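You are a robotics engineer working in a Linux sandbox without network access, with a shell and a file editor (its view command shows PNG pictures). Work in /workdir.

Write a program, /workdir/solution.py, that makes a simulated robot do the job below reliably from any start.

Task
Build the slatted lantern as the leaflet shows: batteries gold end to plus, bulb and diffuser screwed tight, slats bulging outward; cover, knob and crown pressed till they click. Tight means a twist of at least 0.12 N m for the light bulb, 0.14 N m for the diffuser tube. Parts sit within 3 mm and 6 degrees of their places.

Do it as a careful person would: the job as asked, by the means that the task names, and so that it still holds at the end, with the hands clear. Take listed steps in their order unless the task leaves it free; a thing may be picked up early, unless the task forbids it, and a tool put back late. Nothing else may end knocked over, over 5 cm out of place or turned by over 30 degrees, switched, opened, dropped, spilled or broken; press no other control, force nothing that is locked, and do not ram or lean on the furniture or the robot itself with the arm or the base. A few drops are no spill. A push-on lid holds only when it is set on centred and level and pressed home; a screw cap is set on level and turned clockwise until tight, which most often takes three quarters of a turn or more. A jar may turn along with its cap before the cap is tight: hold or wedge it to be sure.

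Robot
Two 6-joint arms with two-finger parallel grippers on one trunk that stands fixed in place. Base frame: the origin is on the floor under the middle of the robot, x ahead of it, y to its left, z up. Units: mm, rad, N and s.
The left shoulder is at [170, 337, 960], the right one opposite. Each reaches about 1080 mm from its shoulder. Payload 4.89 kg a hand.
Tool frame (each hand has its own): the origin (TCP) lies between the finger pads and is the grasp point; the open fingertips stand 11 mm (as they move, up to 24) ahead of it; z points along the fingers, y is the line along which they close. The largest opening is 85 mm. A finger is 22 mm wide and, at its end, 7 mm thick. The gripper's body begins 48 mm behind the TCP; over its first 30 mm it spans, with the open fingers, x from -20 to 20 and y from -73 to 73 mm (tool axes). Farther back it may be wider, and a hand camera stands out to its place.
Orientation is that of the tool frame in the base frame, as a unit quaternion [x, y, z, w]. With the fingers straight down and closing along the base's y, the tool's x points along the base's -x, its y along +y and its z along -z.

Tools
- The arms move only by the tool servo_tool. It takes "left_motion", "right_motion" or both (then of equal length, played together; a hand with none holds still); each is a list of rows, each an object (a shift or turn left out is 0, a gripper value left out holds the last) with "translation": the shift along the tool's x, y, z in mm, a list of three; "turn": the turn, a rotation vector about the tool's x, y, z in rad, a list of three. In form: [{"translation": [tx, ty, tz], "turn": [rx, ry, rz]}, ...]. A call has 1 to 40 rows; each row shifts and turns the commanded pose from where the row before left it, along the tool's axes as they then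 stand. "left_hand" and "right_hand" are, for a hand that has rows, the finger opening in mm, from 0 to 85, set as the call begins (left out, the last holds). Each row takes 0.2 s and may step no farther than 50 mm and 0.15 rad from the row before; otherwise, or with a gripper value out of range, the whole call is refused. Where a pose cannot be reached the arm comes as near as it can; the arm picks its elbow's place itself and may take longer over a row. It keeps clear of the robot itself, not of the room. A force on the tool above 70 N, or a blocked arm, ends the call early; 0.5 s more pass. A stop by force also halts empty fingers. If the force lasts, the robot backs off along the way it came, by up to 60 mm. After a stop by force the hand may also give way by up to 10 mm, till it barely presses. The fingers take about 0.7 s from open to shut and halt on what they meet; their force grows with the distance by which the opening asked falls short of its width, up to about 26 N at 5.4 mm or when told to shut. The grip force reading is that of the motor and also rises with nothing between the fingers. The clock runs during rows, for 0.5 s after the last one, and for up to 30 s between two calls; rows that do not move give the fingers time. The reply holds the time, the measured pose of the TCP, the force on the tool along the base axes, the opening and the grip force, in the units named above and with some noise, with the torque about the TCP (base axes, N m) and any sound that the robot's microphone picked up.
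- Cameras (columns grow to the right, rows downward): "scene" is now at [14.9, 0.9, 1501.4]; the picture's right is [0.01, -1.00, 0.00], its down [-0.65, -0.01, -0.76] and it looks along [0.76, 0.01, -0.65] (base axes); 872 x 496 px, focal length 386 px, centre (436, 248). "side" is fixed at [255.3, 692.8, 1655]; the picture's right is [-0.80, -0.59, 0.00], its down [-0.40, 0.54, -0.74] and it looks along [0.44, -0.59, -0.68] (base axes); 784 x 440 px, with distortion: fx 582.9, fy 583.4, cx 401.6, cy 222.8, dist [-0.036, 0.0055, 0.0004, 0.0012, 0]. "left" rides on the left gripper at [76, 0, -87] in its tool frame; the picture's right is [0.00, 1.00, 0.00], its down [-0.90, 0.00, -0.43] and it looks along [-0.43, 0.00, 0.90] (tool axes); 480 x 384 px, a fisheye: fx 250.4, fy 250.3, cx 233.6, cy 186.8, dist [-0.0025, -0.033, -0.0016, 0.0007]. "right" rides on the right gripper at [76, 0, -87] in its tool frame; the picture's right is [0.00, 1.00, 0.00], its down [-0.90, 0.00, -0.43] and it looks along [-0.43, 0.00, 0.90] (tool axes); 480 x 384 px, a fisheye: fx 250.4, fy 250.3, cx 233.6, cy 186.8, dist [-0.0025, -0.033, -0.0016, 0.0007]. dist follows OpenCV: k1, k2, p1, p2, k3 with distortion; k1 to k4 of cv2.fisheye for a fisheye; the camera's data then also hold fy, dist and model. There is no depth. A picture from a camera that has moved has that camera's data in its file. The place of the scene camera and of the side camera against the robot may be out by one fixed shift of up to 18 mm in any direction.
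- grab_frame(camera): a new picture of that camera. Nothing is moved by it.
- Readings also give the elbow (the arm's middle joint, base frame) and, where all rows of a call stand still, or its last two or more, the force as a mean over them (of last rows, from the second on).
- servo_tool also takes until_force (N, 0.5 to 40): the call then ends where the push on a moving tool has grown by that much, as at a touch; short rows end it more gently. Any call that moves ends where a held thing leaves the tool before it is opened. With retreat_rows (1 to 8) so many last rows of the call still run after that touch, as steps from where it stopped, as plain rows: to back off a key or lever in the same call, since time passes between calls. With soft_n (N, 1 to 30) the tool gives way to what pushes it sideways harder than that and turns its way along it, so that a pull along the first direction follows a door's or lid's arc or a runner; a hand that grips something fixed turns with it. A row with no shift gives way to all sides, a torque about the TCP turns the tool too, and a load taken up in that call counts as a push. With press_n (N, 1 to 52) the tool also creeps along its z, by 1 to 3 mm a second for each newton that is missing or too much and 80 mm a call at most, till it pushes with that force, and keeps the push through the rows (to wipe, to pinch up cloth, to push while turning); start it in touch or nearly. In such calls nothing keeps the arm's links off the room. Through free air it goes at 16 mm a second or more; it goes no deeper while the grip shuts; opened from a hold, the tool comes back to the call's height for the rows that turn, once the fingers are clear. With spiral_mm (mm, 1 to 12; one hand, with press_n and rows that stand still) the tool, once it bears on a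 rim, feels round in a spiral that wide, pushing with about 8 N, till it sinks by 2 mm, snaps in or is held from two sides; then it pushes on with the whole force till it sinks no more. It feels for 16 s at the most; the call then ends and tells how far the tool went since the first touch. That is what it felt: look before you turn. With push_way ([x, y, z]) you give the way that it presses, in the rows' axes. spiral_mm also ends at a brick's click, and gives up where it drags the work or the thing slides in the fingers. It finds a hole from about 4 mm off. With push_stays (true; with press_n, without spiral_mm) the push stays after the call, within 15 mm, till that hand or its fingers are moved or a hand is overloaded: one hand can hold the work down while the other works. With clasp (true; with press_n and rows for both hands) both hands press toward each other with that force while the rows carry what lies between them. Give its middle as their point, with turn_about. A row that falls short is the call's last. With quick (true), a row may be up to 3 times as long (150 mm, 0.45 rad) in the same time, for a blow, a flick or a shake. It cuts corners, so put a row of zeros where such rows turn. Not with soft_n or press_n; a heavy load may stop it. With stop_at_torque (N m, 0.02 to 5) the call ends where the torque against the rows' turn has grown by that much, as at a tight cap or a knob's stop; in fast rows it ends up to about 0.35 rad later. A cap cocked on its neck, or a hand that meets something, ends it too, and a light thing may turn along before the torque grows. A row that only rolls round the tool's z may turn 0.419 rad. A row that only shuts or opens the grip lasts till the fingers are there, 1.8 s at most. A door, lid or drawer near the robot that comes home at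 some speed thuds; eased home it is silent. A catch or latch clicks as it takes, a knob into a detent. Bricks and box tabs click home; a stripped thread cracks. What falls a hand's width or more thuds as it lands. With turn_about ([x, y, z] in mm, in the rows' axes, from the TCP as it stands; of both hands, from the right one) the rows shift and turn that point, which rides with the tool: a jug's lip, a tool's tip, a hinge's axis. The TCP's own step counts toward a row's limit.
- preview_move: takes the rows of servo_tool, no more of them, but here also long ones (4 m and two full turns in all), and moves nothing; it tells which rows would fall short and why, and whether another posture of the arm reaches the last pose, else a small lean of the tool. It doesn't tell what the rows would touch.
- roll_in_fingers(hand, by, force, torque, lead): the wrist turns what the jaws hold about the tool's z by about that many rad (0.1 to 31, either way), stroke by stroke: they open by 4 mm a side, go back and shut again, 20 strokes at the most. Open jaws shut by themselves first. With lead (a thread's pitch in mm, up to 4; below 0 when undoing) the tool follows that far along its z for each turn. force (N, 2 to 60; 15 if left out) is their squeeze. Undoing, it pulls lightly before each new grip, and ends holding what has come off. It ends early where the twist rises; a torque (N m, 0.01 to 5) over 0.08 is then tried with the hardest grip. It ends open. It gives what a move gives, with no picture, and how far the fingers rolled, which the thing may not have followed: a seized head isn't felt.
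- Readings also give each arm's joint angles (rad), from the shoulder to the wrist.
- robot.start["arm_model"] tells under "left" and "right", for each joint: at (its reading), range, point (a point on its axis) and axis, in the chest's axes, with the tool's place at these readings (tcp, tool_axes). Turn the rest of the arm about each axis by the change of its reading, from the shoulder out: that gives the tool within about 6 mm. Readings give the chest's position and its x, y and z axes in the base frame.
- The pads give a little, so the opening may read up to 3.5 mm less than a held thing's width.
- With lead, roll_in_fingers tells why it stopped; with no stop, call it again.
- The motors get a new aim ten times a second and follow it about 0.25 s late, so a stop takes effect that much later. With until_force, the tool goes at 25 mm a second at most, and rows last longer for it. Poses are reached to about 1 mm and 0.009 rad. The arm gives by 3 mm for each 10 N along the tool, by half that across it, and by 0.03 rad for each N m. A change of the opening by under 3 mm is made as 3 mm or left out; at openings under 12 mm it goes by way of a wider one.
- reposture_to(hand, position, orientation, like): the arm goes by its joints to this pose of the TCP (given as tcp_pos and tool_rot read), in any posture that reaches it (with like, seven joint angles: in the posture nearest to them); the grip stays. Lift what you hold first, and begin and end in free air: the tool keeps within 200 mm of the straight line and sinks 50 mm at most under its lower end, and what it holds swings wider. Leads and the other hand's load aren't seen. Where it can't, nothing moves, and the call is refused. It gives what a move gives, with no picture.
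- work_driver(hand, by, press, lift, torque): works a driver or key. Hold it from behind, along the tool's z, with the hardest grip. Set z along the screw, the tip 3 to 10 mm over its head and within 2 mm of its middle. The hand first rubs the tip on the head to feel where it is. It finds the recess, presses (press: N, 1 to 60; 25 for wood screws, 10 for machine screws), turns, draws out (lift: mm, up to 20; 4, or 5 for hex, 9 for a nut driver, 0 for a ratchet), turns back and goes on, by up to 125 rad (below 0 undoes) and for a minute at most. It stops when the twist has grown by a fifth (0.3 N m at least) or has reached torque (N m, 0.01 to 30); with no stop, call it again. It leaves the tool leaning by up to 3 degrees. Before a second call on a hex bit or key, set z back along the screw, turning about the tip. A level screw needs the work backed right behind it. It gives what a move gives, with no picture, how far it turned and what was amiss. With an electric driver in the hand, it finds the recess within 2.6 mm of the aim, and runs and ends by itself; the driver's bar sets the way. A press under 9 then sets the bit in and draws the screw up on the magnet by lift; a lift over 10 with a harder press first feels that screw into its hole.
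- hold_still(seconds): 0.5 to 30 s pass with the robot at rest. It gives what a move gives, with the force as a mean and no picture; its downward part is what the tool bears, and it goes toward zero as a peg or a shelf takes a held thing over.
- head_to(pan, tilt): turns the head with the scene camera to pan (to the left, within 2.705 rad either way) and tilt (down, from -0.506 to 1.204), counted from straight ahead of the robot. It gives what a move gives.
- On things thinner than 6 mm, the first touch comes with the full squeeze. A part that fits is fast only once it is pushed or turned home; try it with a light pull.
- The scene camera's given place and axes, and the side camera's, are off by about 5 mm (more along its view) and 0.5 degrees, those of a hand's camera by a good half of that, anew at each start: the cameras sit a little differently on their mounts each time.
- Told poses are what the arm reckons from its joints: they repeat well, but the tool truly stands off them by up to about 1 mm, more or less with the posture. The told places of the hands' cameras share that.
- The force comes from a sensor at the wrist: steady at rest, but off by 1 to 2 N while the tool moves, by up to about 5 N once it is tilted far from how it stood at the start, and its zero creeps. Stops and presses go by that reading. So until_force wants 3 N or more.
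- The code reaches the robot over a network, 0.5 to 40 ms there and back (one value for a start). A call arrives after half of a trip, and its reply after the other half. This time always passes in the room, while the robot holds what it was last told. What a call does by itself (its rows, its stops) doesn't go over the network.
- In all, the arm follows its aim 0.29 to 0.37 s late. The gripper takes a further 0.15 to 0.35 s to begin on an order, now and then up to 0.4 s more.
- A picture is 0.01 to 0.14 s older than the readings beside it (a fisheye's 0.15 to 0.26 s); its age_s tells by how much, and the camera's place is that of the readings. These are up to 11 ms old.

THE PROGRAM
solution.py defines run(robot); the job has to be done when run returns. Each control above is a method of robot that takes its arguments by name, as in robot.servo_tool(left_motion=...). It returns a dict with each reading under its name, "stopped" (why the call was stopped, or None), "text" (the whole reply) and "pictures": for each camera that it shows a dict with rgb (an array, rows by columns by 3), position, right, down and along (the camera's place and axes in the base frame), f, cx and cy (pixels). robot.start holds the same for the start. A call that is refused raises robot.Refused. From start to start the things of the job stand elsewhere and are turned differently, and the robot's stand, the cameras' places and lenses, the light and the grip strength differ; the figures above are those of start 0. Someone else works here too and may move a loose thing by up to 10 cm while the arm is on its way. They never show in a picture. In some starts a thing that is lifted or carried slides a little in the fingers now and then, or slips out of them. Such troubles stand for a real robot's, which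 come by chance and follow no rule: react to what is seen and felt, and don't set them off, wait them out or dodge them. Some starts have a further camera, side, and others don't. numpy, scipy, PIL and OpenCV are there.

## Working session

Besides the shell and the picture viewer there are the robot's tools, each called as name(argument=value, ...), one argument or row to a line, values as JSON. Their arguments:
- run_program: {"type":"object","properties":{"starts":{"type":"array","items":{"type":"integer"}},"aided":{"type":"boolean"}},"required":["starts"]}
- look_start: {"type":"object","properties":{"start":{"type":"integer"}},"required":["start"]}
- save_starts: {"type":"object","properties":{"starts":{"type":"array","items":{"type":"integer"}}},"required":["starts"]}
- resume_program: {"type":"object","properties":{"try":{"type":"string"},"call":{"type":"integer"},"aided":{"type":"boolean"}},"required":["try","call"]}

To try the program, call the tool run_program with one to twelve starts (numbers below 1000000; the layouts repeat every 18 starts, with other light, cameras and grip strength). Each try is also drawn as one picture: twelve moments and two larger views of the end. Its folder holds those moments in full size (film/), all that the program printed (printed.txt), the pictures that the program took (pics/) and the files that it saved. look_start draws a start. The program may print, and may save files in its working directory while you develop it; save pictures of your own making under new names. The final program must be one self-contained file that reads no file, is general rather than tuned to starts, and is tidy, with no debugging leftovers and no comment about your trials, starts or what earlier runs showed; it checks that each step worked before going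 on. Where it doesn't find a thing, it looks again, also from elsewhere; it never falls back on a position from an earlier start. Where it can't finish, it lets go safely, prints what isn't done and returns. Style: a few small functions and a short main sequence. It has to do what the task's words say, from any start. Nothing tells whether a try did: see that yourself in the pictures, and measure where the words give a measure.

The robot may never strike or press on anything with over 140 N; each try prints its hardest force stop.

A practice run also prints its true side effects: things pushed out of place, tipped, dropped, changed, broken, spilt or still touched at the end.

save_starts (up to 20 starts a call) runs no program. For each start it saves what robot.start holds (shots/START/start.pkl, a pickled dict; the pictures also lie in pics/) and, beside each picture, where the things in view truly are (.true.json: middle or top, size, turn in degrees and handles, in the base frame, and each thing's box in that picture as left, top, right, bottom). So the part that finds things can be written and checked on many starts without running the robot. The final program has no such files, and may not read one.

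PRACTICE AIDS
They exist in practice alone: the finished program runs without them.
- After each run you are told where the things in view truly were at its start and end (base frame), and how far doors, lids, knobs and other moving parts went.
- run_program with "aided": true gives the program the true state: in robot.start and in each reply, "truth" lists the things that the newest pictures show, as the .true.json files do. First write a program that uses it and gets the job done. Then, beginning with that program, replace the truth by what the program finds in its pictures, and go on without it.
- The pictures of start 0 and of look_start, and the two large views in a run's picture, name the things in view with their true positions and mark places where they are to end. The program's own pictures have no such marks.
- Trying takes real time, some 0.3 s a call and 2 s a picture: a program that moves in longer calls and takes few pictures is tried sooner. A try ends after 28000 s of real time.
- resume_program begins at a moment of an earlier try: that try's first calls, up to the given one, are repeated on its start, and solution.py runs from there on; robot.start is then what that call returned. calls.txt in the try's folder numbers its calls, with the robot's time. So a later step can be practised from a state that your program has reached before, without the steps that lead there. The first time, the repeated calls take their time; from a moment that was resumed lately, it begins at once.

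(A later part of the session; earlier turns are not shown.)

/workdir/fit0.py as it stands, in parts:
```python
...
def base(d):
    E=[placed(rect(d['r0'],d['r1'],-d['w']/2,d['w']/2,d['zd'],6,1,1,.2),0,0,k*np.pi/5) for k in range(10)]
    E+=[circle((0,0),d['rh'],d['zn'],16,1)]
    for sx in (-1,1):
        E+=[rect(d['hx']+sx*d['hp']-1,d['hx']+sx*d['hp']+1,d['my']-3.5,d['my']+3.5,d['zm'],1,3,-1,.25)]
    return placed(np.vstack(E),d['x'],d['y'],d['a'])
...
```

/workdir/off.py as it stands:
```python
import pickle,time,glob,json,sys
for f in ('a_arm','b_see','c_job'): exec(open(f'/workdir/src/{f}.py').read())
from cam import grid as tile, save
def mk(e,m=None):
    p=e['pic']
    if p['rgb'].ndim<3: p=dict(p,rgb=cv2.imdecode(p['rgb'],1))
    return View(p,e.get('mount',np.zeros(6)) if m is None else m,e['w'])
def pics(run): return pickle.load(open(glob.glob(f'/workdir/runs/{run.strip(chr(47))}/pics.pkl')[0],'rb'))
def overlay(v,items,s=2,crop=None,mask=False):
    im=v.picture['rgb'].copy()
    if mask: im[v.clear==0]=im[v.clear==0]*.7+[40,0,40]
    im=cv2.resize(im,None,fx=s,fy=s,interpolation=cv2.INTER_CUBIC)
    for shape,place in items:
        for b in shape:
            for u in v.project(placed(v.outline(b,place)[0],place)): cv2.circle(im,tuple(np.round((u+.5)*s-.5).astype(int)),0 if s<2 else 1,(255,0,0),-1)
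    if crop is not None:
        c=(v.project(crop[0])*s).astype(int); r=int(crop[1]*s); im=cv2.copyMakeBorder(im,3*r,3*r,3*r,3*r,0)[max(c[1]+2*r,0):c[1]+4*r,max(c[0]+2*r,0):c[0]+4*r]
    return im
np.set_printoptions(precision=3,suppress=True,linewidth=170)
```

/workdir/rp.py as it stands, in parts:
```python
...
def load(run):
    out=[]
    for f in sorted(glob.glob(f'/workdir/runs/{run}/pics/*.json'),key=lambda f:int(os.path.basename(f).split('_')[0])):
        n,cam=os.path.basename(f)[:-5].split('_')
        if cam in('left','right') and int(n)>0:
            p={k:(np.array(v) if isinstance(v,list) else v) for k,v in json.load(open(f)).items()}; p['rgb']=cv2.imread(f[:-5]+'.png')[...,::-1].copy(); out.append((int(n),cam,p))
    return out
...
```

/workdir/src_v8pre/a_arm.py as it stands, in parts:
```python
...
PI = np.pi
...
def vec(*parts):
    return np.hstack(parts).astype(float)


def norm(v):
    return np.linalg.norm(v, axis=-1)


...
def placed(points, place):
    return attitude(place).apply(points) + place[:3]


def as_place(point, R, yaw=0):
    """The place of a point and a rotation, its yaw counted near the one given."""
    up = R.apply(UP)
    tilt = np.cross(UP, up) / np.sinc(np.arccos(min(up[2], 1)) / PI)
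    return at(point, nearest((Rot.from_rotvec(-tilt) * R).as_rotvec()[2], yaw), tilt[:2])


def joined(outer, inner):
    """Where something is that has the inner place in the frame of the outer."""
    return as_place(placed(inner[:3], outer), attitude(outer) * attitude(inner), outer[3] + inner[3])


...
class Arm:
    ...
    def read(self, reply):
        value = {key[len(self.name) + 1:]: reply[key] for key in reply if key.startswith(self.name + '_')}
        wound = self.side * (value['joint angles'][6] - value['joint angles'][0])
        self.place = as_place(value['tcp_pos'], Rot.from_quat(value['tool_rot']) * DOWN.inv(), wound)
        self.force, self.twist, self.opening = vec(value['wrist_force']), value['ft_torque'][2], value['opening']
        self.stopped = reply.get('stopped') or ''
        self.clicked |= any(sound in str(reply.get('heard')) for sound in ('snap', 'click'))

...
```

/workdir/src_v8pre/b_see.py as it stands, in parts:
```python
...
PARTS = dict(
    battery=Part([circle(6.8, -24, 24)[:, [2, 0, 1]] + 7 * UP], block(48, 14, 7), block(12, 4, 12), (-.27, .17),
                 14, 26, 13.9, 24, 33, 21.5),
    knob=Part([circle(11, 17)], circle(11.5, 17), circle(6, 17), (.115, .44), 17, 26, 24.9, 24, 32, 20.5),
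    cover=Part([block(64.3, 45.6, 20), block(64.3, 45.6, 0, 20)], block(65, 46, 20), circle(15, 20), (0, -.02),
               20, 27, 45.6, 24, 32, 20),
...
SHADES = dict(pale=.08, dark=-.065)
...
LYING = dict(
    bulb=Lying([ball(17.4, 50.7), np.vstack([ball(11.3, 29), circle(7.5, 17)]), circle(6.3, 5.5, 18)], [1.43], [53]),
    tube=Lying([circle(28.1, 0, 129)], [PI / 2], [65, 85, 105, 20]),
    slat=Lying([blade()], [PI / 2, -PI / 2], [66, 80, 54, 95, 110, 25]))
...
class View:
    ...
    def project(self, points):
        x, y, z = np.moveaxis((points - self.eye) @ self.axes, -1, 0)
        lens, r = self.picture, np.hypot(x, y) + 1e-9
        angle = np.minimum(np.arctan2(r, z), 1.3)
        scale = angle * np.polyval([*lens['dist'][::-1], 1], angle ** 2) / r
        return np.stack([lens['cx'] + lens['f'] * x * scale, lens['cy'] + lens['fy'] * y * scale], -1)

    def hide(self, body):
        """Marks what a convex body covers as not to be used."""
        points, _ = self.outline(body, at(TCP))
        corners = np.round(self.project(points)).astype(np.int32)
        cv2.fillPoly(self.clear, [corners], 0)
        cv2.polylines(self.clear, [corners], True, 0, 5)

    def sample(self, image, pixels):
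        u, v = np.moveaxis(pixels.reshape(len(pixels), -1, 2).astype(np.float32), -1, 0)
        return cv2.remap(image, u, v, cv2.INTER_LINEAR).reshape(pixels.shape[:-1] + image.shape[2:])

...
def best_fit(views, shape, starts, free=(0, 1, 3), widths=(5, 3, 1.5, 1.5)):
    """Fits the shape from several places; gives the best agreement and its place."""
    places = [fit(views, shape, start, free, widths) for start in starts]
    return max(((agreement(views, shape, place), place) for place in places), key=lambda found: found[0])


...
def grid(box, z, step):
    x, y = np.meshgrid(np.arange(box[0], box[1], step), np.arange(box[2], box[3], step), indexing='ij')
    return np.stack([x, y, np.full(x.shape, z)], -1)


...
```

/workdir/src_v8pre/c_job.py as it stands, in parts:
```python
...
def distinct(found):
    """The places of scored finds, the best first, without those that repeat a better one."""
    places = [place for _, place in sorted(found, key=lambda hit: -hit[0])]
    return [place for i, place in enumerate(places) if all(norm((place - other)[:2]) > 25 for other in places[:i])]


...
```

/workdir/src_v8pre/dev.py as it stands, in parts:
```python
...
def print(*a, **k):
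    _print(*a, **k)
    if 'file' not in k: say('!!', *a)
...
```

```bash
cd /workdir && cat > t42.py <<'E'
from off import *
P=pics('029_start77')
for i in (66,426):
    print(i,P[i]['caller'],[ (t['name'][:4],t['centre'],round(t['yaw']),t['tilt']) for t in P[i]['truth'] if 'slat' in t['name'] and t['tilt']>3])
ims=[]
for i in (64,65,66,67,429,430):
    print(i,P[i]['caller'],P[i]['place'])
    v=mk(P[i]); ims.append(overlay(v,[],s=2,crop=(vec(806,237,769),100)))
cv2.imwrite('tmp.png',cv2.cvtColor(np.vstack([np.hstack(ims[:3]),np.hstack(ims[3:])]),cv2.COLOR_RGB2BGR))
E
python3 t42.py; cat t29.py; cat cases.py | head -40; ls runs
```

```text
66 overview [('pale', [806.0, 238.0, 769.0], 14, 95)]
426 overview [('pale', [806.0, 237.0, 769.0], 14, 95)]
64 overview [ 654.1    258.8   1104.7      0.004   -0.001   -0.253]
65 overview [ 653.      58.5   1105.       0.004   -0.002   -0.251]
66 overview [ 773.3     -1.7   1104.3      0.002   -0.002   -0.251]
67 overview [ 773.6    198.2   1104.3      0.004   -0.002   -0.251]
429 look_closer [ 789.1    330.    1009.7     -0.009   -0.757   -0.111]
430 look_closer [785.8   285.9   796.1    -0.006  -0.757  -0.11 ]
# finder on the drop cases of run 021, against the truth
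from cases import *
import sys
N=pickle.load(open('NR021.pkl','rb'))
for n,(d,k,name,_,s,p,E,first,nr) in enumerate(N):
    if n%2!=int(sys.argv[1]) or name in('ring','battery') or len(sys.argv)>2 and name!=sys.argv[2]: continue
    P=pics(d); j=max(i for i in range(k) if P[i]['caller']=='pick'); 
    # the part that was picked: in the first list but no longer loose
    gone=[t for t in (P[j-2]['loose'] if 1 else first) if t[0]==name and all(u[0]!=name or norm(u[2][:2]-t[2][:2])>10 for u in E[0]['loose'])]
    if not gone: gone=[min([t for t in first+P[20]['loose']+P[19]['loose']+P[21]['loose'] if t[0]==name] or [(name,'',at(P[j]['place'][:3]*[1,1,0]+744*UP))],key=lambda t:norm(t[2][:2]-P[j]['place'][:2]))]
    shade=gone[0][1]; job=J(E[0]); job.pockets=[t[2] for t in first if t[0]=='slat']; job.origins={name:gone[0][2]}
    V=[mk(e) for e in E]; x,y=placed((-28,0,0),job.base)[:2]; side=1 if name=='slat' else -1; t0=time.time()
    R=find_fallen(job,V,name,shade,(x-240,x+260,*sorted(y+side*vec(-200,500))))
    c=vec(-10.3,0,71.5) if name=='slat' else PARTS[name].top/2*UP; T=[t for e in E for t in e['truth'] if name in t['name'].split()[-1]]
    print(d[4:],k,name,shade,len(R),round(time.time()-t0),'s',*[f"| {agreement(V,fallen_shape(name,p),p):.2f} L{likeness(V,name,shade,p):.2f} t{np.degrees(norm(p[4:])):.0f} e{min([norm(placed(c,p)-t['centre']) for t in T]+[999]):.0f}" for p in R[:3]],flush=True)
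from off import *
import re
def cases(run='018'):
    out=[]
    for d in sorted(glob.glob(f'/workdir/runs/{run}_start*'),key=lambda d:int(d.split('start')[1])):
        P=pickle.load(open(d+'/pics.pkl','rb'))
        for l in open(d+'/log.txt'):
            m=re.search(r'PICS (\w+) (\d+)',l)
            if m:
                n=int(m[2]); k=6 if m[1]=='slat' else 3
                out.append((d.split('/')[-1],m[1],n,P[n-k:n]))
    return out
class J(Job):
    def __init__(s,e):
        s.pockets=[t[2] for t in e['loose'] if t[0]=='slat']; s.goal=None; s.tried=[]; s.base=e['base']; s.home=e['base']; s.fitted=e['fitted']; s.loose=[Loose(*t) for t in e['loose']]
if __name__=='__main__':
    for i,(d,name,n,E) in enumerate(cases()):
        T={t['name']+str(np.round(t['centre'][:2])):t for e in E for t in e['truth'] if name in t['name'].split()[-1]}
        T=[t for t in T.values() if name!='slat' or t['tilt']>12]
        print(i,d[4:],name,n,E[0]['base'][:2].round(),[(np.round(t['centre']).astype(int).tolist(),round(t['yaw']),round(t['tilt'])) for t in T])
002_start0
003_start1
004_start1
005_start1
006_start1
007_start1
008_start1
009_start1
010_start1
011_start1
012_start13
012_start2
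012_start3
012_start5
013_start1
013_start3
013_start5
014_start1
015_start0
015_start10
015_start11
015_start12
015_start13
015_start14
015_start2
015_start4
015_start6
015_start7
015_start8
015_start9
016_start0
016_start10
016_start11
016_start15
016_start16
016_start3
016_start6
016_start9
017_start19
017_start20
017_start22
017_start23
017_start25
017_start26
017_start30
017_start31
017_start32
017_start35
018_start0
018_start1
018_start10
018_start12
018_start2
018_start3
018_start4
018_start5
018_start7
018_start8
019_start0
019_start1
019_start10
019_start12
019_start2
019_start3
019_start4
019_start5
019_start7
019_start8
020_start0
020_start1
020_start10
020_start12
020_start2
020_start3
020_start4
020_start5
020_start7
020_start8
021_start0
021_start1
021_start11
021_start13
021_start14
021_start2
021_start4
021_start5
021_start6
021_start9
022_start36
022_start37
022_start38
022_start39
022_start40
022_start41
022_start42
022_start43
022_start44
022_start45
022_start46
022_start47
023_start36
023_start37
023_start38
023_start39
023_start40
023_start41
023_start42
023_start43
023_start44
023_start45
024_start48
024_start49
024_start50
024_start51
024_start52
024_start53
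024_start54
024_start55
024_start56
024_start57
024_start58
024_start59
025_start42
025_start43
025_start44
025_start49
025_start55
025_start57
025_start58
025_start59
026_start44
026_start49
026_start55
026_start60
026_start61
026_start62
026_start63
026_start64
026_start65
026_start66
026_start67
026_start68
027_start2
027_start4
027_start61
027_start7
028_start13
028_start3
028_start4
028_start7
028_start8
028_start9
029_start69
029_start70
029_start71
029_start72
029_start73
029_start74
029_start75
029_start76
029_start77
029_start78
029_start79
029_start80
```

View /workdir/tmp.png

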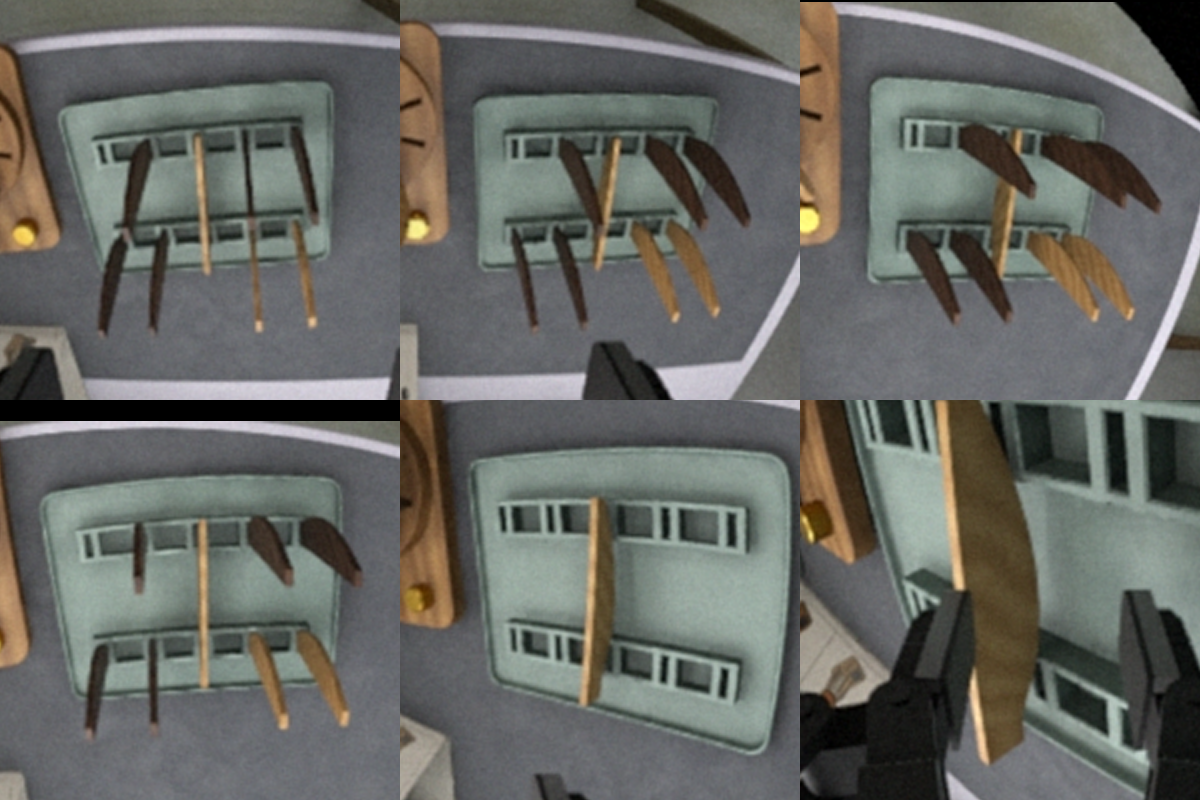

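```bash
cd /workdir
cat > t43.py <<'E'
from off import *
import re
out=[]
for d in sorted(glob.glob('/workdir/runs/02[0-9]_start*')):
    try: L=open(d+'/log.txt').read().splitlines(); P=pickle.load(open(d+'/pics.pkl','rb'))
    except Exception as e: continue
    seen=[]
    for l in L:
        m=re.match(r'\[\d+s c\d+ p(\d+)\]\s+fallen slat (\w+)',l)
        if not m: continue
        k=int(m[1]); E=P[k-3:k+1]
        if any(e['caller']!='overview' for e in E): continue
        T={tuple(np.round(np.array(t['centre'])/4)):t for e in E for t in e['truth'] if 'slat' in t['name'].split()[-1] and m[2] in t['name']}
        e=E[0]
        known=[placed((-10.3,0,71.5),t[2]) for t in e['loose'] if t[0]=='slat']+[placed((-10.3,0,71.5),joined(e['base'],s)) for n,s in e['fitted'] if n=='slat']
        T=[t for t in T.values() if all(norm(vec(t['centre'])-q)>14 for q in known) and t['centre'][2]>700]
        key=(len(known),[vec(t['centre']) for t in T])
        if any(a==key[0] and len(b)==len(key[1]) and all(norm(u-v)<5 for u,v in zip(b,key[1])) for a,b in seen): continue
        seen.append(key)
        first=max((p['loose'] for p in P[:k]),key=lambda l:sum(t[0]=='slat' for t in l))
        held=[p['held'] for p in P[:k] if p['held'] and p['held'][0]=='slat']
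        j=max(i for i in range(k) if P[i]['caller']=='pick')
        pockets=[t[2] for t in first if t[0]=='slat']
        origin=min(pockets,key=lambda p:norm(p[:2]-P[j]['place'][:2]))
        out.append(dict(run=d.split('/')[-1],k=k,shade=m[2],E=E,T=T,pockets=pockets,origin=origin))
        print(len(out)-1,d.split('/')[-1],k,m[2],len(known),e['base'][:2].round(),[(np.round(t['centre']).astype(int).tolist(),round(t['yaw']),round(t['tilt'])) for t in T])
pickle.dump(out,open('slatcases.pkl','wb'))
E
python3 t43.py
```

```text
0 020_start0 100 0 9 [793.  58.] []
1 020_start1 37 0 9 [753. -44.] []
2 020_start1 59 0 8 [752. -44.] []
3 020_start1 89 0 7 [752. -44.] []
4 020_start10 101 0 9 [796.  58.] []
5 020_start12 72 0 9 [796.  63.] []
6 020_start2 86 0 9 [774.  -5.] []
7 020_start3 37 0 9 [801.  52.] []
8 020_start3 68 0 7 [801.  52.] []
9 020_start4 95 0 9 [791.   8.] []
10 020_start5 99 0 9 [751.  -6.] []
11 020_start7 37 0 9 [792.  64.] []
12 020_start7 59 0 8 [792.  64.] []
13 020_start8 37 0 9 [783.   2.] []
14 020_start8 63 0 8 [783.   2.] []
15 020_start8 96 0 7 [785.  -4.] []
16 021_start0 37 0 9 [795.  59.] []
17 021_start0 53 0 8 [796.  59.] []
18 021_start0 67 0 7 [795.  59.] []
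19 021_start1 102 0 9 [753. -43.] []
20 021_start11 35 0 9 [765.  46.] []
21 021_start11 49 0 8 [765.  46.] []
22 021_start11 60 0 7 [765.  46.] []
23 021_start13 72 0 9 [762. -35.] []
24 021_start14 44 0 9 [806.  41.] []
25 021_start2 35 0 9 [774.  -5.] []
26 021_start2 58 0 8 [774.  -5.] []
27 021_start4 91 0 9 [792.  10.] []
28 021_start5 66 0 9 [755.  -7.] []
29 021_start6 70 0 9 [790.   6.] []
30 021_start9 37 0 9 [785.  -2.] []
31 021_start9 57 0 8 [785.  10.] []
32 022_start43 93 dark 9 [792.  62.] [([828, 338, 746], -3, 90)]
33 022_start43 117 dark 9 [792.  62.] [([843, 342, 746], 12, 90)]
34 023_start36 102 pale 9 [793.  59.] [([809, 138, 775], -152, 71)]
35 023_start37 129 pale 9 [754. -45.] [([679, 107, 815], -180, 5)]
36 023_start38 35 dark 9 [774.  -4.] [([755, 138, 815], 175, 5)]
37 023_start38 47 pale 9 [774.  -4.] [([644, 163, 760], -123, 82)]
38 023_start38 62 pale 9 [774.  -4.] [([764, 229, 815], 175, 0)]
39 023_start39 37 pale 9 [800.  52.] [([819, 218, 807], 172, 29)]
40 023_start40 37 pale 9 [792.  11.] [([779, 97, 799], -180, 53)]
41 023_start40 58 dark 9 [792.  11.] [([942, 45, 742], -113, 90)]
42 023_start40 66 dark 9 [792.  11.] [([950, 59, 742], -121, 90)]
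43 023_start40 79 dark 9 [792.  11.] [([964, -3, 742], 157, 90)]
44 023_start40 87 dark 9 [792.  11.] [([942, -3, 742], 157, 90)]
45 023_start41 105 dark 9 [757.  -5.] [([755, 97, 750], 95, 90)]
46 023_start42 93 dark 9 [783.   9.] [([912, 70, 750], -174, 96)]
47 023_start43 82 pale 9 [793.  61.] [([903, -25, 749], 151, 85)]
48 023_start44 37 pale 9 [790.   6.] [([746, 86, 774], 172, 79)]
49 023_start44 50 dark 9 [790.   6.] [([847, 71, 773], 168, 73)]
50 023_start44 58 dark 9 [789.   6.] [([852, 74, 774], 170, 80)]
51 023_start44 71 dark 9 [789.   6.] [([894, 56, 756], -142, 85)]
52 023_start45 37 dark 9 [785.  -1.] [([878, 186, 815], -179, 5)]
53 023_start45 52 pale 9 [784.  -1.] [([778, 182, 815], -179, 3)]
54 023_start45 64 pale 9 [785.  -0.] [([838, 109, 760], -173, 82)]
55 025_start49 75 pale 9 [757. -35.] [([703, -72, 830], -144, 2)]
56 025_start49 125 dark 9 [757. -35.] [([692, -36, 829], -180, 1)]
57 025_start58 99 dark 9 [791.  10.] [([694, 250, 749], -84, 98)]
58 029_start70 69 pale 9 [798.  50.] [([812, 345, 797], -177, 49)]
59 029_start70 98 pale 4 [798.  51.] []
60 029_start77 67 pale 9 [731.  -4.] [([806, 238, 769], 14, 95)]
```

```bash
cd /workdir && grep -h "fallen slat" runs/020_start1/log.txt runs/021_start0/log.txt | head -4; cat src/drop.py src/expB.py; sed -i 's/m=re.match(r.\\\[\\d+s c\\d+ p(\\d+)\\\]\\s+fallen slat (\\w+).,l)/m=re.match(r"\\[\\d+s c\\d+ p(\\d+)\\]\\s+fallen slat (\\w+)",l)/' t43.py; python3 - <<'E'
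s=open('/workdir/t43.py').read()
s=s.replace(" and m[2] in t['name']}"," and (m[2] in t['name'] or m[2].isdigit())}")
s=s.replace("        key=(len(known)","        if not T: continue\n        shade=T[0]['name'].split()[0] if m[2].isdigit() else m[2]\n        key=(len(known)")
s=s.replace("shade=m[2],E=E","shade=shade,E=E").replace("k,m[2],len(known)","k,shade,len(known)")
open('/workdir/t43.py','w').write(s)
E
python3 t43.py | head -36
```

```text
[361s c197 p37]   fallen slat 0.85 [787.37  27.36 779.03] tilt 69 true [787.0, 26.0, 776.0] y-174 t68
[425s c234 p47]   fallen slat 0.81 [774.41  26.73 780.21] tilt 76 true [773.0, 26.0, 778.0] y-176 t76
[509s c288 p59]   fallen slat 0.76 [635.37  77.52 756.16] tilt 86 true [634.0, 76.0, 754.0] y-93 t90
[607s c348 p71]   fallen slat 0.75 [634.95  61.18 755.62] tilt 87 true [634.0, 60.0, 754.0] y-92 t90

# ---- drop helper (practice only): lets the held part fall at a random point of its way
RNG = [None]; DROP = [0]
_play = Arm.play
def play(s, rows, opening=None, **options):
    if DROP[0] and s.held and any(f.name == 'bring' for f in traceback.extract_stack()) and len(rows) > 8:
        DROP[0] = 0
        moving = [i for i, r in enumerate(rows) if norm(r[:3]) > 4]
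        k = max(1, moving[int(RNG[0].random() ** 1.2 * len(moving))] - 2); held = s.held
        _play(s, rows[:k]); s.held = None
        s.servo(rows[k:k + 4], s.opening + 12); s.servo([at(TCP)] * 3)
        say('DROPPED', held.name, 'near', s.place[:3]); s.grip(0); s.held = held
        raise Trouble(f'the {held.name} slipped out of the fingers')
    _play(s, rows, opening, **options)
Arm.play = play
def seed(job): RNG[0] = np.random.default_rng(int(job.robot.start['pictures']['left']['rgb'].sum()))

def fall(job, arm, step, *details):
    DROP[0] = 1
    try: attempt(job, arm, step, *details)
    except Trouble as t:
        say('!! GAVE UP', t); DROP[0] = 0
        for h in job.left, job.right: put_back(job, h)
        job.lost = None; job.other(arm).park()
_attempt = attempt
def attempt(job, arm, step, *details):
    job.goal = None
    for failures in range(3):
        try:
            if failures: recover(job, arm)
            return step(job, *details)
        except (Trouble, job.robot.Refused) as trouble: print(f'{step.__name__}: {trouble}')
    raise Trouble(f'{step.__name__} did not work')
def build(job):
    seed(job); r = RNG[0]; right, left = job.right, job.left
    right.park(); attempt(job, left, calibrate, left); job.home = job.base; survey(job, left); left.park()
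    attempt(job, right, calibrate, right); survey(job, right)
    xs = [thing.place[0] for thing in job.loose]; job.front, job.middle = min(xs), np.mean(xs)
    kind = {0: .1, 1: .9, 2: .5, 3: .9, 4: .5, 5: .9}[int(job.robot.start['right_tcp_pos'][0] * 10 + job.robot.start['pictures']['left']['rgb'].sum()) % 6]
    if kind < .3:
        attempt(job, right, draw_near, [(right, at(vec(xy, 85))) for xy in BAYS + [SHAFT]])
        for bay in BAYS: fall(job, right, fit_battery, bay)
        fall(job, right, fit_cap, 'knob', SHAFT)
        fall(job, right, fit_cap, 'cover', HOLDER)
    attempt(job, right, draw_near, [(right, at(228 * UP))] + [(left, slat_spot(a) + at(169 * UP)) for a in SLOT_ANGLES])
    if .3 < kind < .6:
        for step in fit_ring, fit_bulb, fit_tube: fall(job, right, step)
    else:
        attempt(job, right, fit_ring); attempt(job, right, fit_tube)
    right.park()
    angles = list(r.permutation(SLOT_ANGLES))
    for k in range(3 if kind > .6 else 1): fall(job, left, fit_slat, ('pale', 'dark')[int(r.integers(2))], angles.pop())
    left.park()
0 020_start0 100 dark 9 [793.  58.] [([878, 162, 762], 13, 89)]
1 020_start1 37 dark 9 [753. -44.] [([787, 26, 776], -174, 68)]
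2 020_start1 47 dark 9 [752. -45.] [([773, 26, 778], -176, 76)]
3 020_start1 59 dark 8 [752. -44.] [([634, 76, 754], -93, 90), ([759, 25, 778], -152, 90)]
4 020_start1 71 dark 8 [752. -44.] [([634, 60, 754], -92, 90), ([759, 25, 778], -152, 90)]
5 020_start1 89 dark 7 [752. -44.] [([633, 59, 749], -90, 92), ([759, 25, 778], -152, 90), ([606, 180, 747], -167, 94)]
6 020_start1 99 dark 7 [752. -44.] [([633, 59, 749], -90, 92), ([759, 25, 778], -152, 90), ([594, 176, 742], -168, 90)]
7 020_start10 101 dark 9 [796.  58.] [([847, 151, 768], -179, 77)]
8 020_start12 72 pale 9 [796.  63.] [([845, 78, 779], 166, 90)]
9 020_start2 86 pale 9 [774.  -5.] [([656, 113, 767], 178, 83)]
10 020_start2 102 pale 9 [774.  -5.] [([570, 152, 747], 96, 100)]
11 020_start3 37 dark 9 [801.  52.] [([915, 207, 804], 177, 35)]
12 020_start3 68 dark 7 [801.  52.] [([918, 247, 816], 178, 6), ([915, 206, 803], 177, 35), ([861, 214, 751], 174, 86)]
13 020_start5 99 pale 9 [751.  -6.] [([783, 49, 779], -175, 90)]
14 020_start7 37 pale 9 [792.  64.] [([736, 150, 763], 134, 77)]
15 020_start7 47 pale 9 [792.  63.] [([732, 157, 761], 128, 79)]
16 020_start7 59 dark 8 [792.  64.] [([921, 93, 742], -175, 90), ([730, 160, 759], 122, 81)]
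17 020_start7 71 pale 8 [792.  64.] [([729, 163, 757], 117, 82), ([739, 163, 766], 151, 87)]
18 020_start8 37 dark 9 [783.   2.] [([910, 39, 742], 171, 90)]
19 020_start8 45 dark 9 [783.   2.] [([992, 24, 742], 6, 90)]
20 020_start8 63 dark 8 [783.   2.] [([992, 24, 742], 6, 90), ([782, 135, 764], 173, 75)]
21 020_start8 96 dark 7 [785.  -4.] [([749, 130, 767], -45, 97), ([993, 24, 742], 6, 90), ([785, 137, 763], -177, 78)]
22 021_start0 37 pale 9 [795.  59.] [([757, 214, 815], 180, 6)]
23 021_start0 53 dark 8 [796.  59.] [([845, 155, 748], -90, 90), ([758, 214, 815], 180, 5)]
24 021_start0 67 dark 7 [795.  59.] [([845, 155, 748], -90, 90), ([760, 213, 815], 180, 5), ([754, 252, 815], 180, 5)]
25 021_start1 102 dark 9 [753. -43.] [([821, 51, 752], -89, 90)]
26 021_start1 120 dark 9 [753. -43.] [([819, 58, 742], -86, 90)]
27 021_start11 35 dark 9 [765.  46.] [([602, 18, 742], -174, 90)]
28 021_start11 49 dark 8 [765.  46.] [([602, 18, 742], -174, 90), ([681, 143, 766], -176, 76)]
29 021_start11 60 dark 7 [765.  46.] [([602, 18, 742], -174, 90), ([684, 8, 772], -178, 99)]
30 021_start13 72 pale 9 [762. -35.] [([814, 109, 815], -173, 6)]
31 021_start14 44 dark 9 [806.  41.] [([734, 92, 773], -174, 77)]
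32 021_start14 57 pale 9 [805.  41.] [([711, 227, 815], 177, 0)]
33 021_start14 69 dark 9 [805.  41.] [([767, 230, 760], 71, 90)]
34 021_start2 35 dark 9 [774.  -5.] [([755, 148, 815], 175, 5)]
35 021_start2 47 dark 9 [774.  -6.] [([650, 113, 754], 124, 97)]
```

```bash
cd /workdir && cat > t44.py <<'E'
from cases import *
import sys
C=pickle.load(open('slatcases.pkl','rb')); print(len(C))
def wood(view,shade):
    r,g,b=np.moveaxis((cv2.GaussianBlur(view.rgb,(0,0),.6)+8)/(view.usual+8),-1,0)
    red,yellow=(r-g)/(r+g),(g-b)/(g+b)
    return (red>.04)&(abs(yellow-red-SHADES[shade])<.05)
if __name__=='__main__':
    ims=[]
    for i in map(int,sys.argv[1:]):
        c=C[i]
        for e in (c['E'][0],c['E'][2]):
            v=mk(e); m=wood(v,c['shade']); T=vec(c['T'][0]['centre'])
            a=overlay(v,[],s=1.5,crop=(T,70))
            v.picture=dict(v.picture,rgb=np.dstack([m*255]*3).astype(np.uint8)); b=overlay(v,[],s=1.5,crop=(T,70))
            ims+= [cv2.resize(a,(210,210)),cv2.resize(b,(210,210))]
    rows=[np.hstack(ims[k:k+8]) for k in range(0,len(ims),8)]
    cv2.imwrite('tmp.png',cv2.cvtColor(np.vstack(rows),cv2.COLOR_RGB2BGR))
E
python3 t43.py | tail -36 | cut -c1-110 | awk 'NR%3==0'; python3 t44.py 0 1 8 9 11 14 23 31 50 60
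```

```text
37 021_start2 70 dark 8 [774.  -5.] [([780, 338, 758], 72, 87), ([600, 206, 752], 39, 96)]
40 021_start9 37 pale 9 [785.  -2.] [([799, 170, 822], -178, 19)]
43 022_start43 93 dark 9 [792.  62.] [([828, 338, 746], -3, 90)]
46 023_start37 129 pale 9 [754. -45.] [([679, 107, 815], -180, 5)]
49 023_start38 62 pale 9 [774.  -4.] [([764, 229, 815], 175, 0)]
52 023_start40 58 dark 9 [792.  11.] [([942, 45, 742], -113, 90)]
55 023_start40 87 dark 9 [792.  11.] [([942, -3, 742], 157, 90)]
58 023_start43 82 pale 9 [793.  61.] [([903, -25, 749], 151, 85)]
61 023_start44 58 dark 9 [789.   6.] [([852, 74, 774], 170, 80)]
64 023_start45 52 pale 9 [784.  -1.] [([778, 182, 815], -179, 3)]
67 025_start49 125 dark 9 [757. -35.] [([692, -36, 829], -180, 1)]
70 029_start77 67 pale 9 [731.  -4.] [([806, 238, 769], 14, 95)]
71
```

View /workdir/tmp.png

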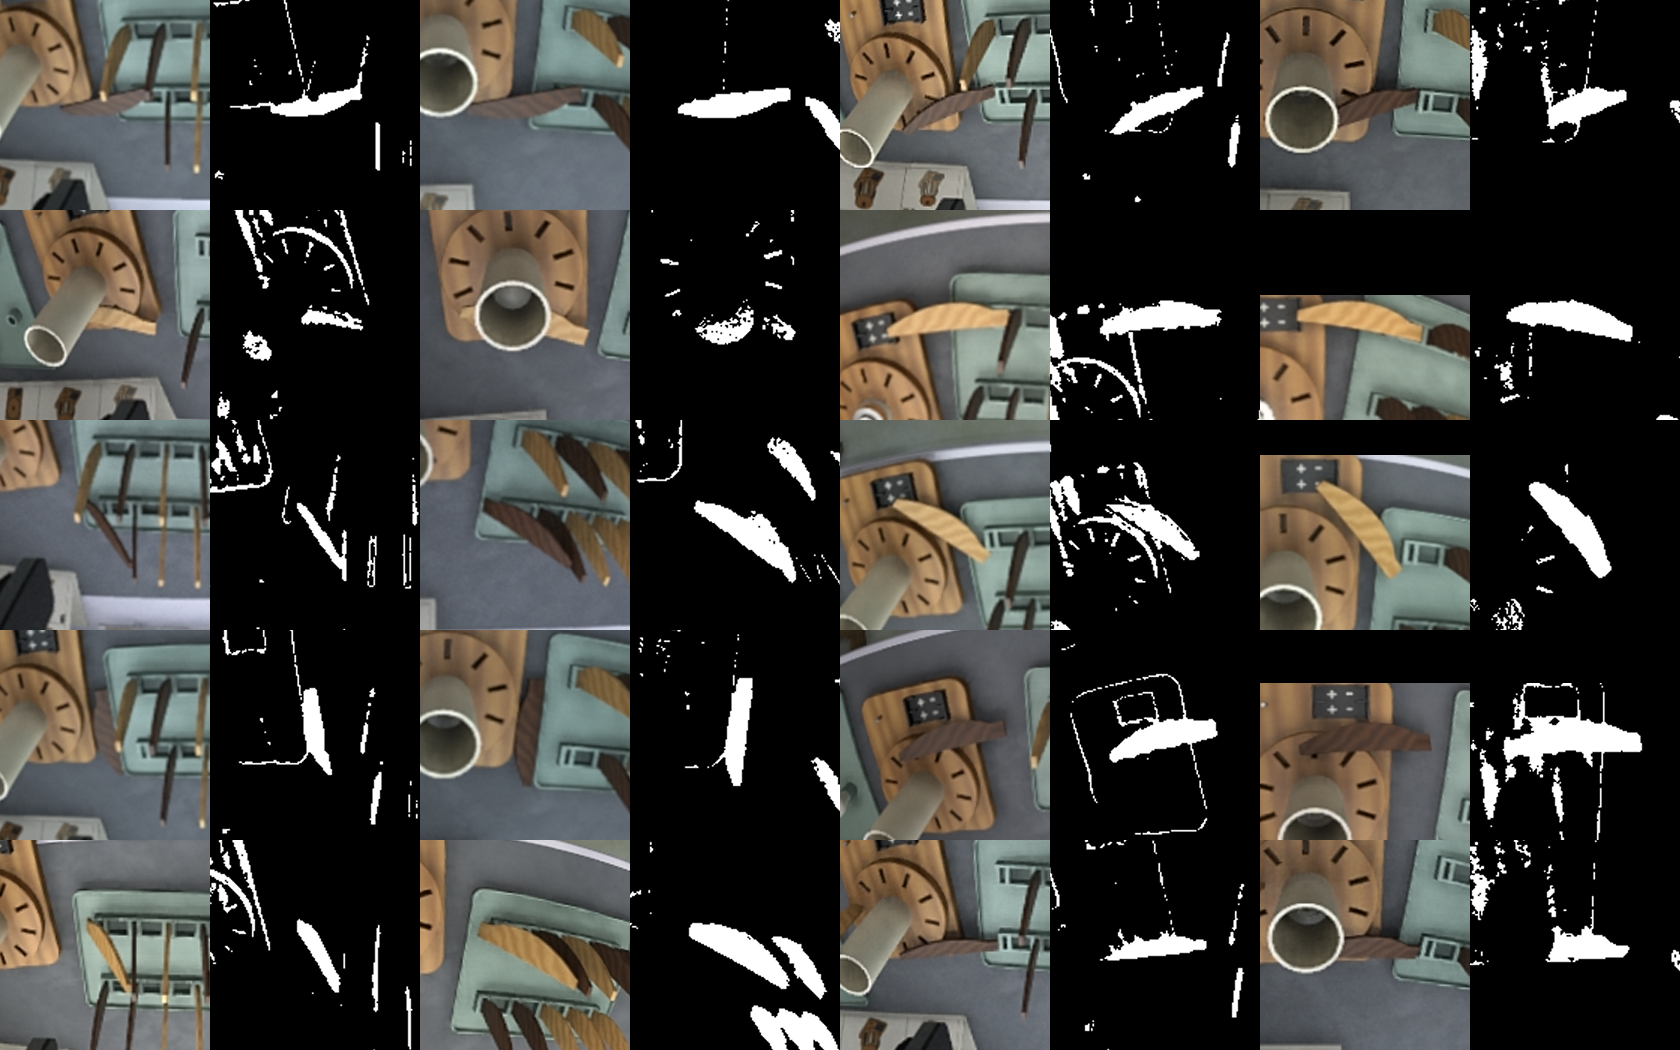

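```bash
cd /workdir && cat > t45.py <<'E'
from t44 import *
CEN=vec(-10.3,0,71.5)
BLADE=np.array([(5.2-share*(31-.0035*(z-66)**2 if z>30 else 20+z*.22)+8,1.5*(-1)**(i+j),z-70) for i,z in enumerate(np.linspace(4,139,12)) for j,share in enumerate((.12,.5,.88))])
def strewn_slats(views, shade, points, N=20000, K=200, M=12, IT=25):
    random = np.random.default_rng(0)
    maps = [cv2.GaussianBlur((2. * wood(view, shade) - 1) * view.clear, (0, 0), .8) for view in views]
    def gain(middles, R):
        points, total = middles[:, None] + BLADE @ R.inv().as_matrix(), 0
        for view, image in zip(views, maps):
            ray = R.inv().apply(view.eye - middles)
            total += view.sample(image, view.project(points)).mean(1) * (abs(ray) @ (.2, 1, .04) / norm(ray)) ** POW
        return total
    hull = sum(view.sample(image, view.project(points)) for view, image in zip(views, maps))
    middles = random.choice(points.reshape(-1,3)[np.argsort(-hull.ravel())[:3000]], N)
    R = Rot.random(N, random)
    best = np.argsort(-gain(middles, R))[:K]
    middles, R = middles[best], R[best]
    for scale in np.geomspace(1, .08, IT):
        steps = random.normal(size=(K, M, 6)) * (5, 4, 14, .12, .12, .6) * scale * random.random((K, M, 1))*1.5
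        steps[:, 0] = 0
        steps[:, 1, 3:] += (PI,0,0); steps[:, 2, 3:] += (0,PI,0); steps[:, 3, 3:] += (0,0,PI)
        steps, R = steps.reshape(-1, 6), R[np.arange(K).repeat(M)]
        middles, R = middles.repeat(M, 0) + R.apply(steps[:, :3]), R * Rot.from_rotvec(steps[:, 3:])
        scores = gain(middles, R)
        best = scores.reshape(K, M).argmax(1) + M * np.arange(K)
        middles, R, scores = middles[best], R[best], scores[best]
    return [(s, as_place(m - r.apply((-8, 0, 70)), r)) for s, m, r in zip(scores, middles, R)]
POW=1
def hide_known(job, view):
    for name, place in [(t.name,t.place) for t in job.loose] + [(n, joined(job.base, s)) for n, s in job.fitted]:
        if name in ('slat','tube'): view.hide(placed(np.vstack(PARTS[name].shape), place))
if __name__=='__main__':
  for i,c in enumerate(C):
    if i%2!=int(sys.argv[1]): continue
    job=J(c['E'][0]); V=[mk(e) for e in c['E']]; t0=time.time()
    for v in V: hide_known(job,v)
    x,y=placed((-28,0,0),job.base)[:2]; box=(x-240,x+260,y-200,y+500)
    pts=np.vstack([grid(box,job.base[2]+z,5) for z in range(3,90,6)])
    F=strewn_slats(V,c['shade'],pts); t1=time.time()
    D=distinct(F)[:3]; out=[]
    for p in D:
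        g=max(s for s,q in F if q is p)
        sh,q=best_fit(V,LYING['slat'].shape,[p],range(6),(3,2,1.5,1.5))
        t=min(c['T'],key=lambda t:norm(placed(CEN,q)-t['centre']))
        out.append(f"| g{g:.2f} a{sh:.2f} e{norm(placed(CEN,p)-t['centre']):.0f}>{norm(placed(CEN,q)-t['centre']):.0f} t{np.degrees(norm(q[4:])):.0f}/{t['tilt']}")
    print(i,c['run'][:3]+c['run'][9:],c['shade'][0],f'{t1-t0:.0f}s',*out[:2],flush=True)
E
(python3 t45.py 0 > o0.txt & python3 t45.py 1 > o1.txt; wait); cat o0.txt o1.txt | sort -n
```

```text
0 0200 d 1s | g2.84 a0.84 e7>2 t92/89 | g2.82 a0.82 e7>1 t88/89
1 0201 d 1s | g2.70 a0.81 e19>12 t108/68 | g2.54 a0.92 e18>3 t69/68
2 0201 d 1s | g2.85 a0.85 e19>10 t101/76 | g2.42 a0.92 e19>2 t75/76
3 0201 d 1s | g2.86 a0.90 e13>1 t90/90 | g2.75 a0.81 e1>13 t94/90
4 0201 d 1s | g3.09 a0.86 e2>2 t87/90 | g3.07 a0.74 e2>7 t89/90
5 0201 d 1s | g3.13 a0.84 e9>3 t89/90 | g2.99 a0.86 e6>3 t90/90
6 0201 d 1s | g3.14 a0.85 e10>2 t89/90 | g2.95 a0.87 e13>4 t90/90
7 02010 d 1s | g2.42 a0.88 e18>1 t102/77 | g2.30 a0.73 e22>20 t74/77
8 02012 p 1s | g0.90 a0.16 e401>396 t84/90 | g0.79 a0.14 e379>375 t85/90
9 0202 p 1s | g3.51 a0.92 e8>1 t82/83 | g3.44 a0.84 e11>7 t96/83
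10 0202 p 1s | g1.88 a0.83 e4>6 t78/100 | g1.82 a0.87 e3>3 t101/100
11 0203 d 1s | g1.62 a0.86 e7>8 t146/35 | g1.18 a0.71 e24>24 t34/35
12 0203 d 1s | g2.24 a0.67 e15>7 t142/35 | g2.18 a0.72 e15>11 t35/35
13 0205 p 1s | g3.50 a0.90 e6>2 t92/90 | g3.45 a0.77 e7>1 t91/90
14 0207 p 1s | g2.86 a0.93 e13>1 t75/77 | g2.86 a0.77 e5>7 t103/77
15 0207 p 1s | g3.31 a0.96 e4>1 t78/79 | g3.21 a0.79 e4>3 t101/79
16 0207 d 1s | g2.99 a0.93 e9>2 t91/90 | g2.91 a0.86 e9>12 t88/90
17 0207 p 1s | g0.88 a0.17 e393>388 t84/82 | g0.85 a0.14 e387>384 t91/82
18 0208 d 1s | g2.98 a0.92 e8>1 t90/90 | g2.92 a0.86 e11>11 t86/90
19 0208 d 1s | g3.00 a0.89 e3>3 t90/90 | g2.91 a0.81 e7>11 t92/90
20 0208 d 1s | g3.00 a0.87 e2>3 t90/90 | g2.89 a0.84 e1>3 t90/90
21 0208 d 1s | g3.08 a0.90 e6>1 t91/90 | g2.99 a0.77 e7>7 t90/90
22 0210 p 1s | g0.89 a0.17 e453>447 t85/6 | g0.82 a0.18 e456>451 t86/6
23 0210 d 1s | g2.73 a0.77 e3>6 t92/90 | g2.67 a0.72 e5>6 t89/90
24 0210 d 1s | g2.74 a0.77 e4>3 t91/90 | g2.69 a0.74 e5>6 t90/90
25 0211 d 1s | g2.67 a0.86 e1>2 t93/90 | g2.53 a0.77 e1>15 t85/90
26 0211 d 1s | g2.93 a0.85 e2>6 t93/90 | g2.83 a0.70 e4>2 t89/90
27 02111 d 1s | g2.24 a0.86 e4>2 t91/90 | g1.89 a0.78 e19>3 t90/90
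28 02111 d 1s | g2.21 a0.85 e3>2 t91/90 | g2.11 a0.76 e3>3 t90/90
29 02111 d 1s | g2.17 a0.78 e3>2 t91/90 | g1.88 a0.71 e16>4 t87/90
30 02113 p 1s | g1.02 a0.06 e462>463 t61/6 | g1.02 a0.08 e457>452 t120/6
31 02114 d 1s | g3.89 a0.80 e8>3 t77/77 | g3.73 a0.71 e5>3 t101/77
32 02114 p 1s | g2.68 a0.63 e451>462 t128/0 | g2.59 a0.60 e449>458 t61/0
33 02114 d 1s | g3.05 a0.90 e4>2 t89/90 | g2.93 a0.76 e3>4 t91/90
34 0212 d 1s | g0.32 a0.36 e183>181 t152/5 | g0.32 a0.35 e186>185 t150/5
35 0212 d 1s | g2.45 a0.81 e4>4 t83/97 | g2.32 a0.87 e6>4 t96/97
36 0212 d 1s | g1.17 a0.88 e6>2 t87/87 | g1.12 a0.74 e4>6 t86/87
37 0212 d 1s | g1.20 a0.88 e2>2 t87/87 | g1.14 a0.86 e4>2 t91/87
38 0215 d 1s | g0.05 a0.20 e67>69 t33/0 | g0.04 a0.07 e183>180 t162/0
39 0216 d 1s | g0.46 a0.82 e6>7 t175/5 | g0.39 a0.56 e258>250 t83/5
40 0219 p 1s | g0.89 a0.16 e486>478 t80/19 | g0.87 a0.13 e483>477 t94/19
41 0219 d 1s | g0.14 a0.30 e174>171 t150/19 | g0.13 a0.38 e174>174 t149/19
42 0219 p 1s | g3.08 a0.80 e11>11 t99/80 | g3.08 a0.90 e11>2 t80/80
43 02243 d 1s | g2.38 a0.87 e11>2 t89/90 | g2.21 a0.76 e4>7 t90/90
44 02243 d 1s | g2.12 a0.90 e5>3 t89/90 | g1.97 a0.87 e5>9 t91/90
45 02336 p 1s | g2.15 a0.69 e5>3 t71/71 | g2.08 a0.72 e2>7 t111/71
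46 02337 p 1s | g0.87 a0.81 e9>1 t175/5 | g0.63 a0.48 e431>432 t104/5
47 02338 d 1s | g0.08 a0.44 e182>184 t161/5 | g0.08 a0.26 e175>177 t150/5
48 02338 p 1s | g3.07 a0.94 e4>2 t81/82 | g2.52 a0.73 e8>3 t88/82
49 02338 p 1s | g2.02 a0.52 e478>477 t70/0 | g1.70 a0.54 e321>322 t54/0
50 02339 p 1s | g1.70 a0.83 e2>2 t150/29 | g1.40 a0.76 e18>11 t30/29
51 02340 p 1s | g2.85 a0.85 e5>8 t128/53 | g2.74 a0.89 e13>4 t50/53
52 02340 d 1s | g2.33 a0.84 e3>6 t91/90 | g1.78 a0.73 e14>3 t96/90
53 02340 d 1s | g2.47 a0.89 e4>2 t90/90 | g2.38 a0.73 e3>6 t86/90
54 02340 d 1s | g2.28 a0.85 e4>2 t90/90 | g2.23 a0.95 e5>2 t91/90
55 02340 d 1s | g2.19 a0.94 e7>2 t92/90 | g2.16 a0.85 e11>17 t83/90
56 02341 d 1s | g3.17 a0.69 e1>2 t85/90 | g2.94 a0.66 e1>1 t89/90
57 02342 d 1s | g2.89 a0.82 e6>5 t95/96 | g2.87 a0.77 e14>10 t83/96
58 02343 p 1s | g1.31 a0.77 e12>16 t94/85 | g1.30 a0.88 e8>3 t85/85
59 02344 p 1s | g3.51 a0.90 e6>3 t77/79 | g3.43 a0.78 e6>10 t102/79
60 02344 d 1s | g2.59 a0.72 e20>23 t98/73 | g2.42 a0.90 e18>3 t76/73
61 02344 d 1s | g2.77 a0.87 e17>2 t96/80 | g2.48 a0.76 e21>12 t80/80
62 02344 d 1s | g2.46 a0.90 e7>4 t83/85 | g2.36 a0.82 e18>4 t96/85
63 02345 d 1s | g0.46 a0.64 e29>29 t173/5 | g0.34 a0.55 e234>234 t157/5
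64 02345 p 1s | g0.92 a0.21 e494>483 t102/3 | g0.92 a0.28 e480>475 t79/3
65 02345 p 1s | g2.54 a0.84 e6>3 t99/82 | g2.54 a0.93 e19>3 t82/82
66 02549 p 1s | g1.52 a0.79 e7>7 t3/2 | g1.02 a0.04 e243>245 t58/2
67 02549 d 1s | g0.66 a0.40 e109>109 t40/1 | g0.64 a0.34 e94>89 t144/1
68 02558 d 1s | g3.28 a0.91 e1>2 t99/98 | g3.25 a0.85 e1>8 t82/98
69 02970 p 1s | g1.07 a0.85 e4>7 t133/49 | g1.00 a0.86 e9>2 t48/49
70 02977 p 1s | g1.25 a0.48 e468>463 t119/95 | g0.96 a0.10 e563>563 t77/95
71
71
```

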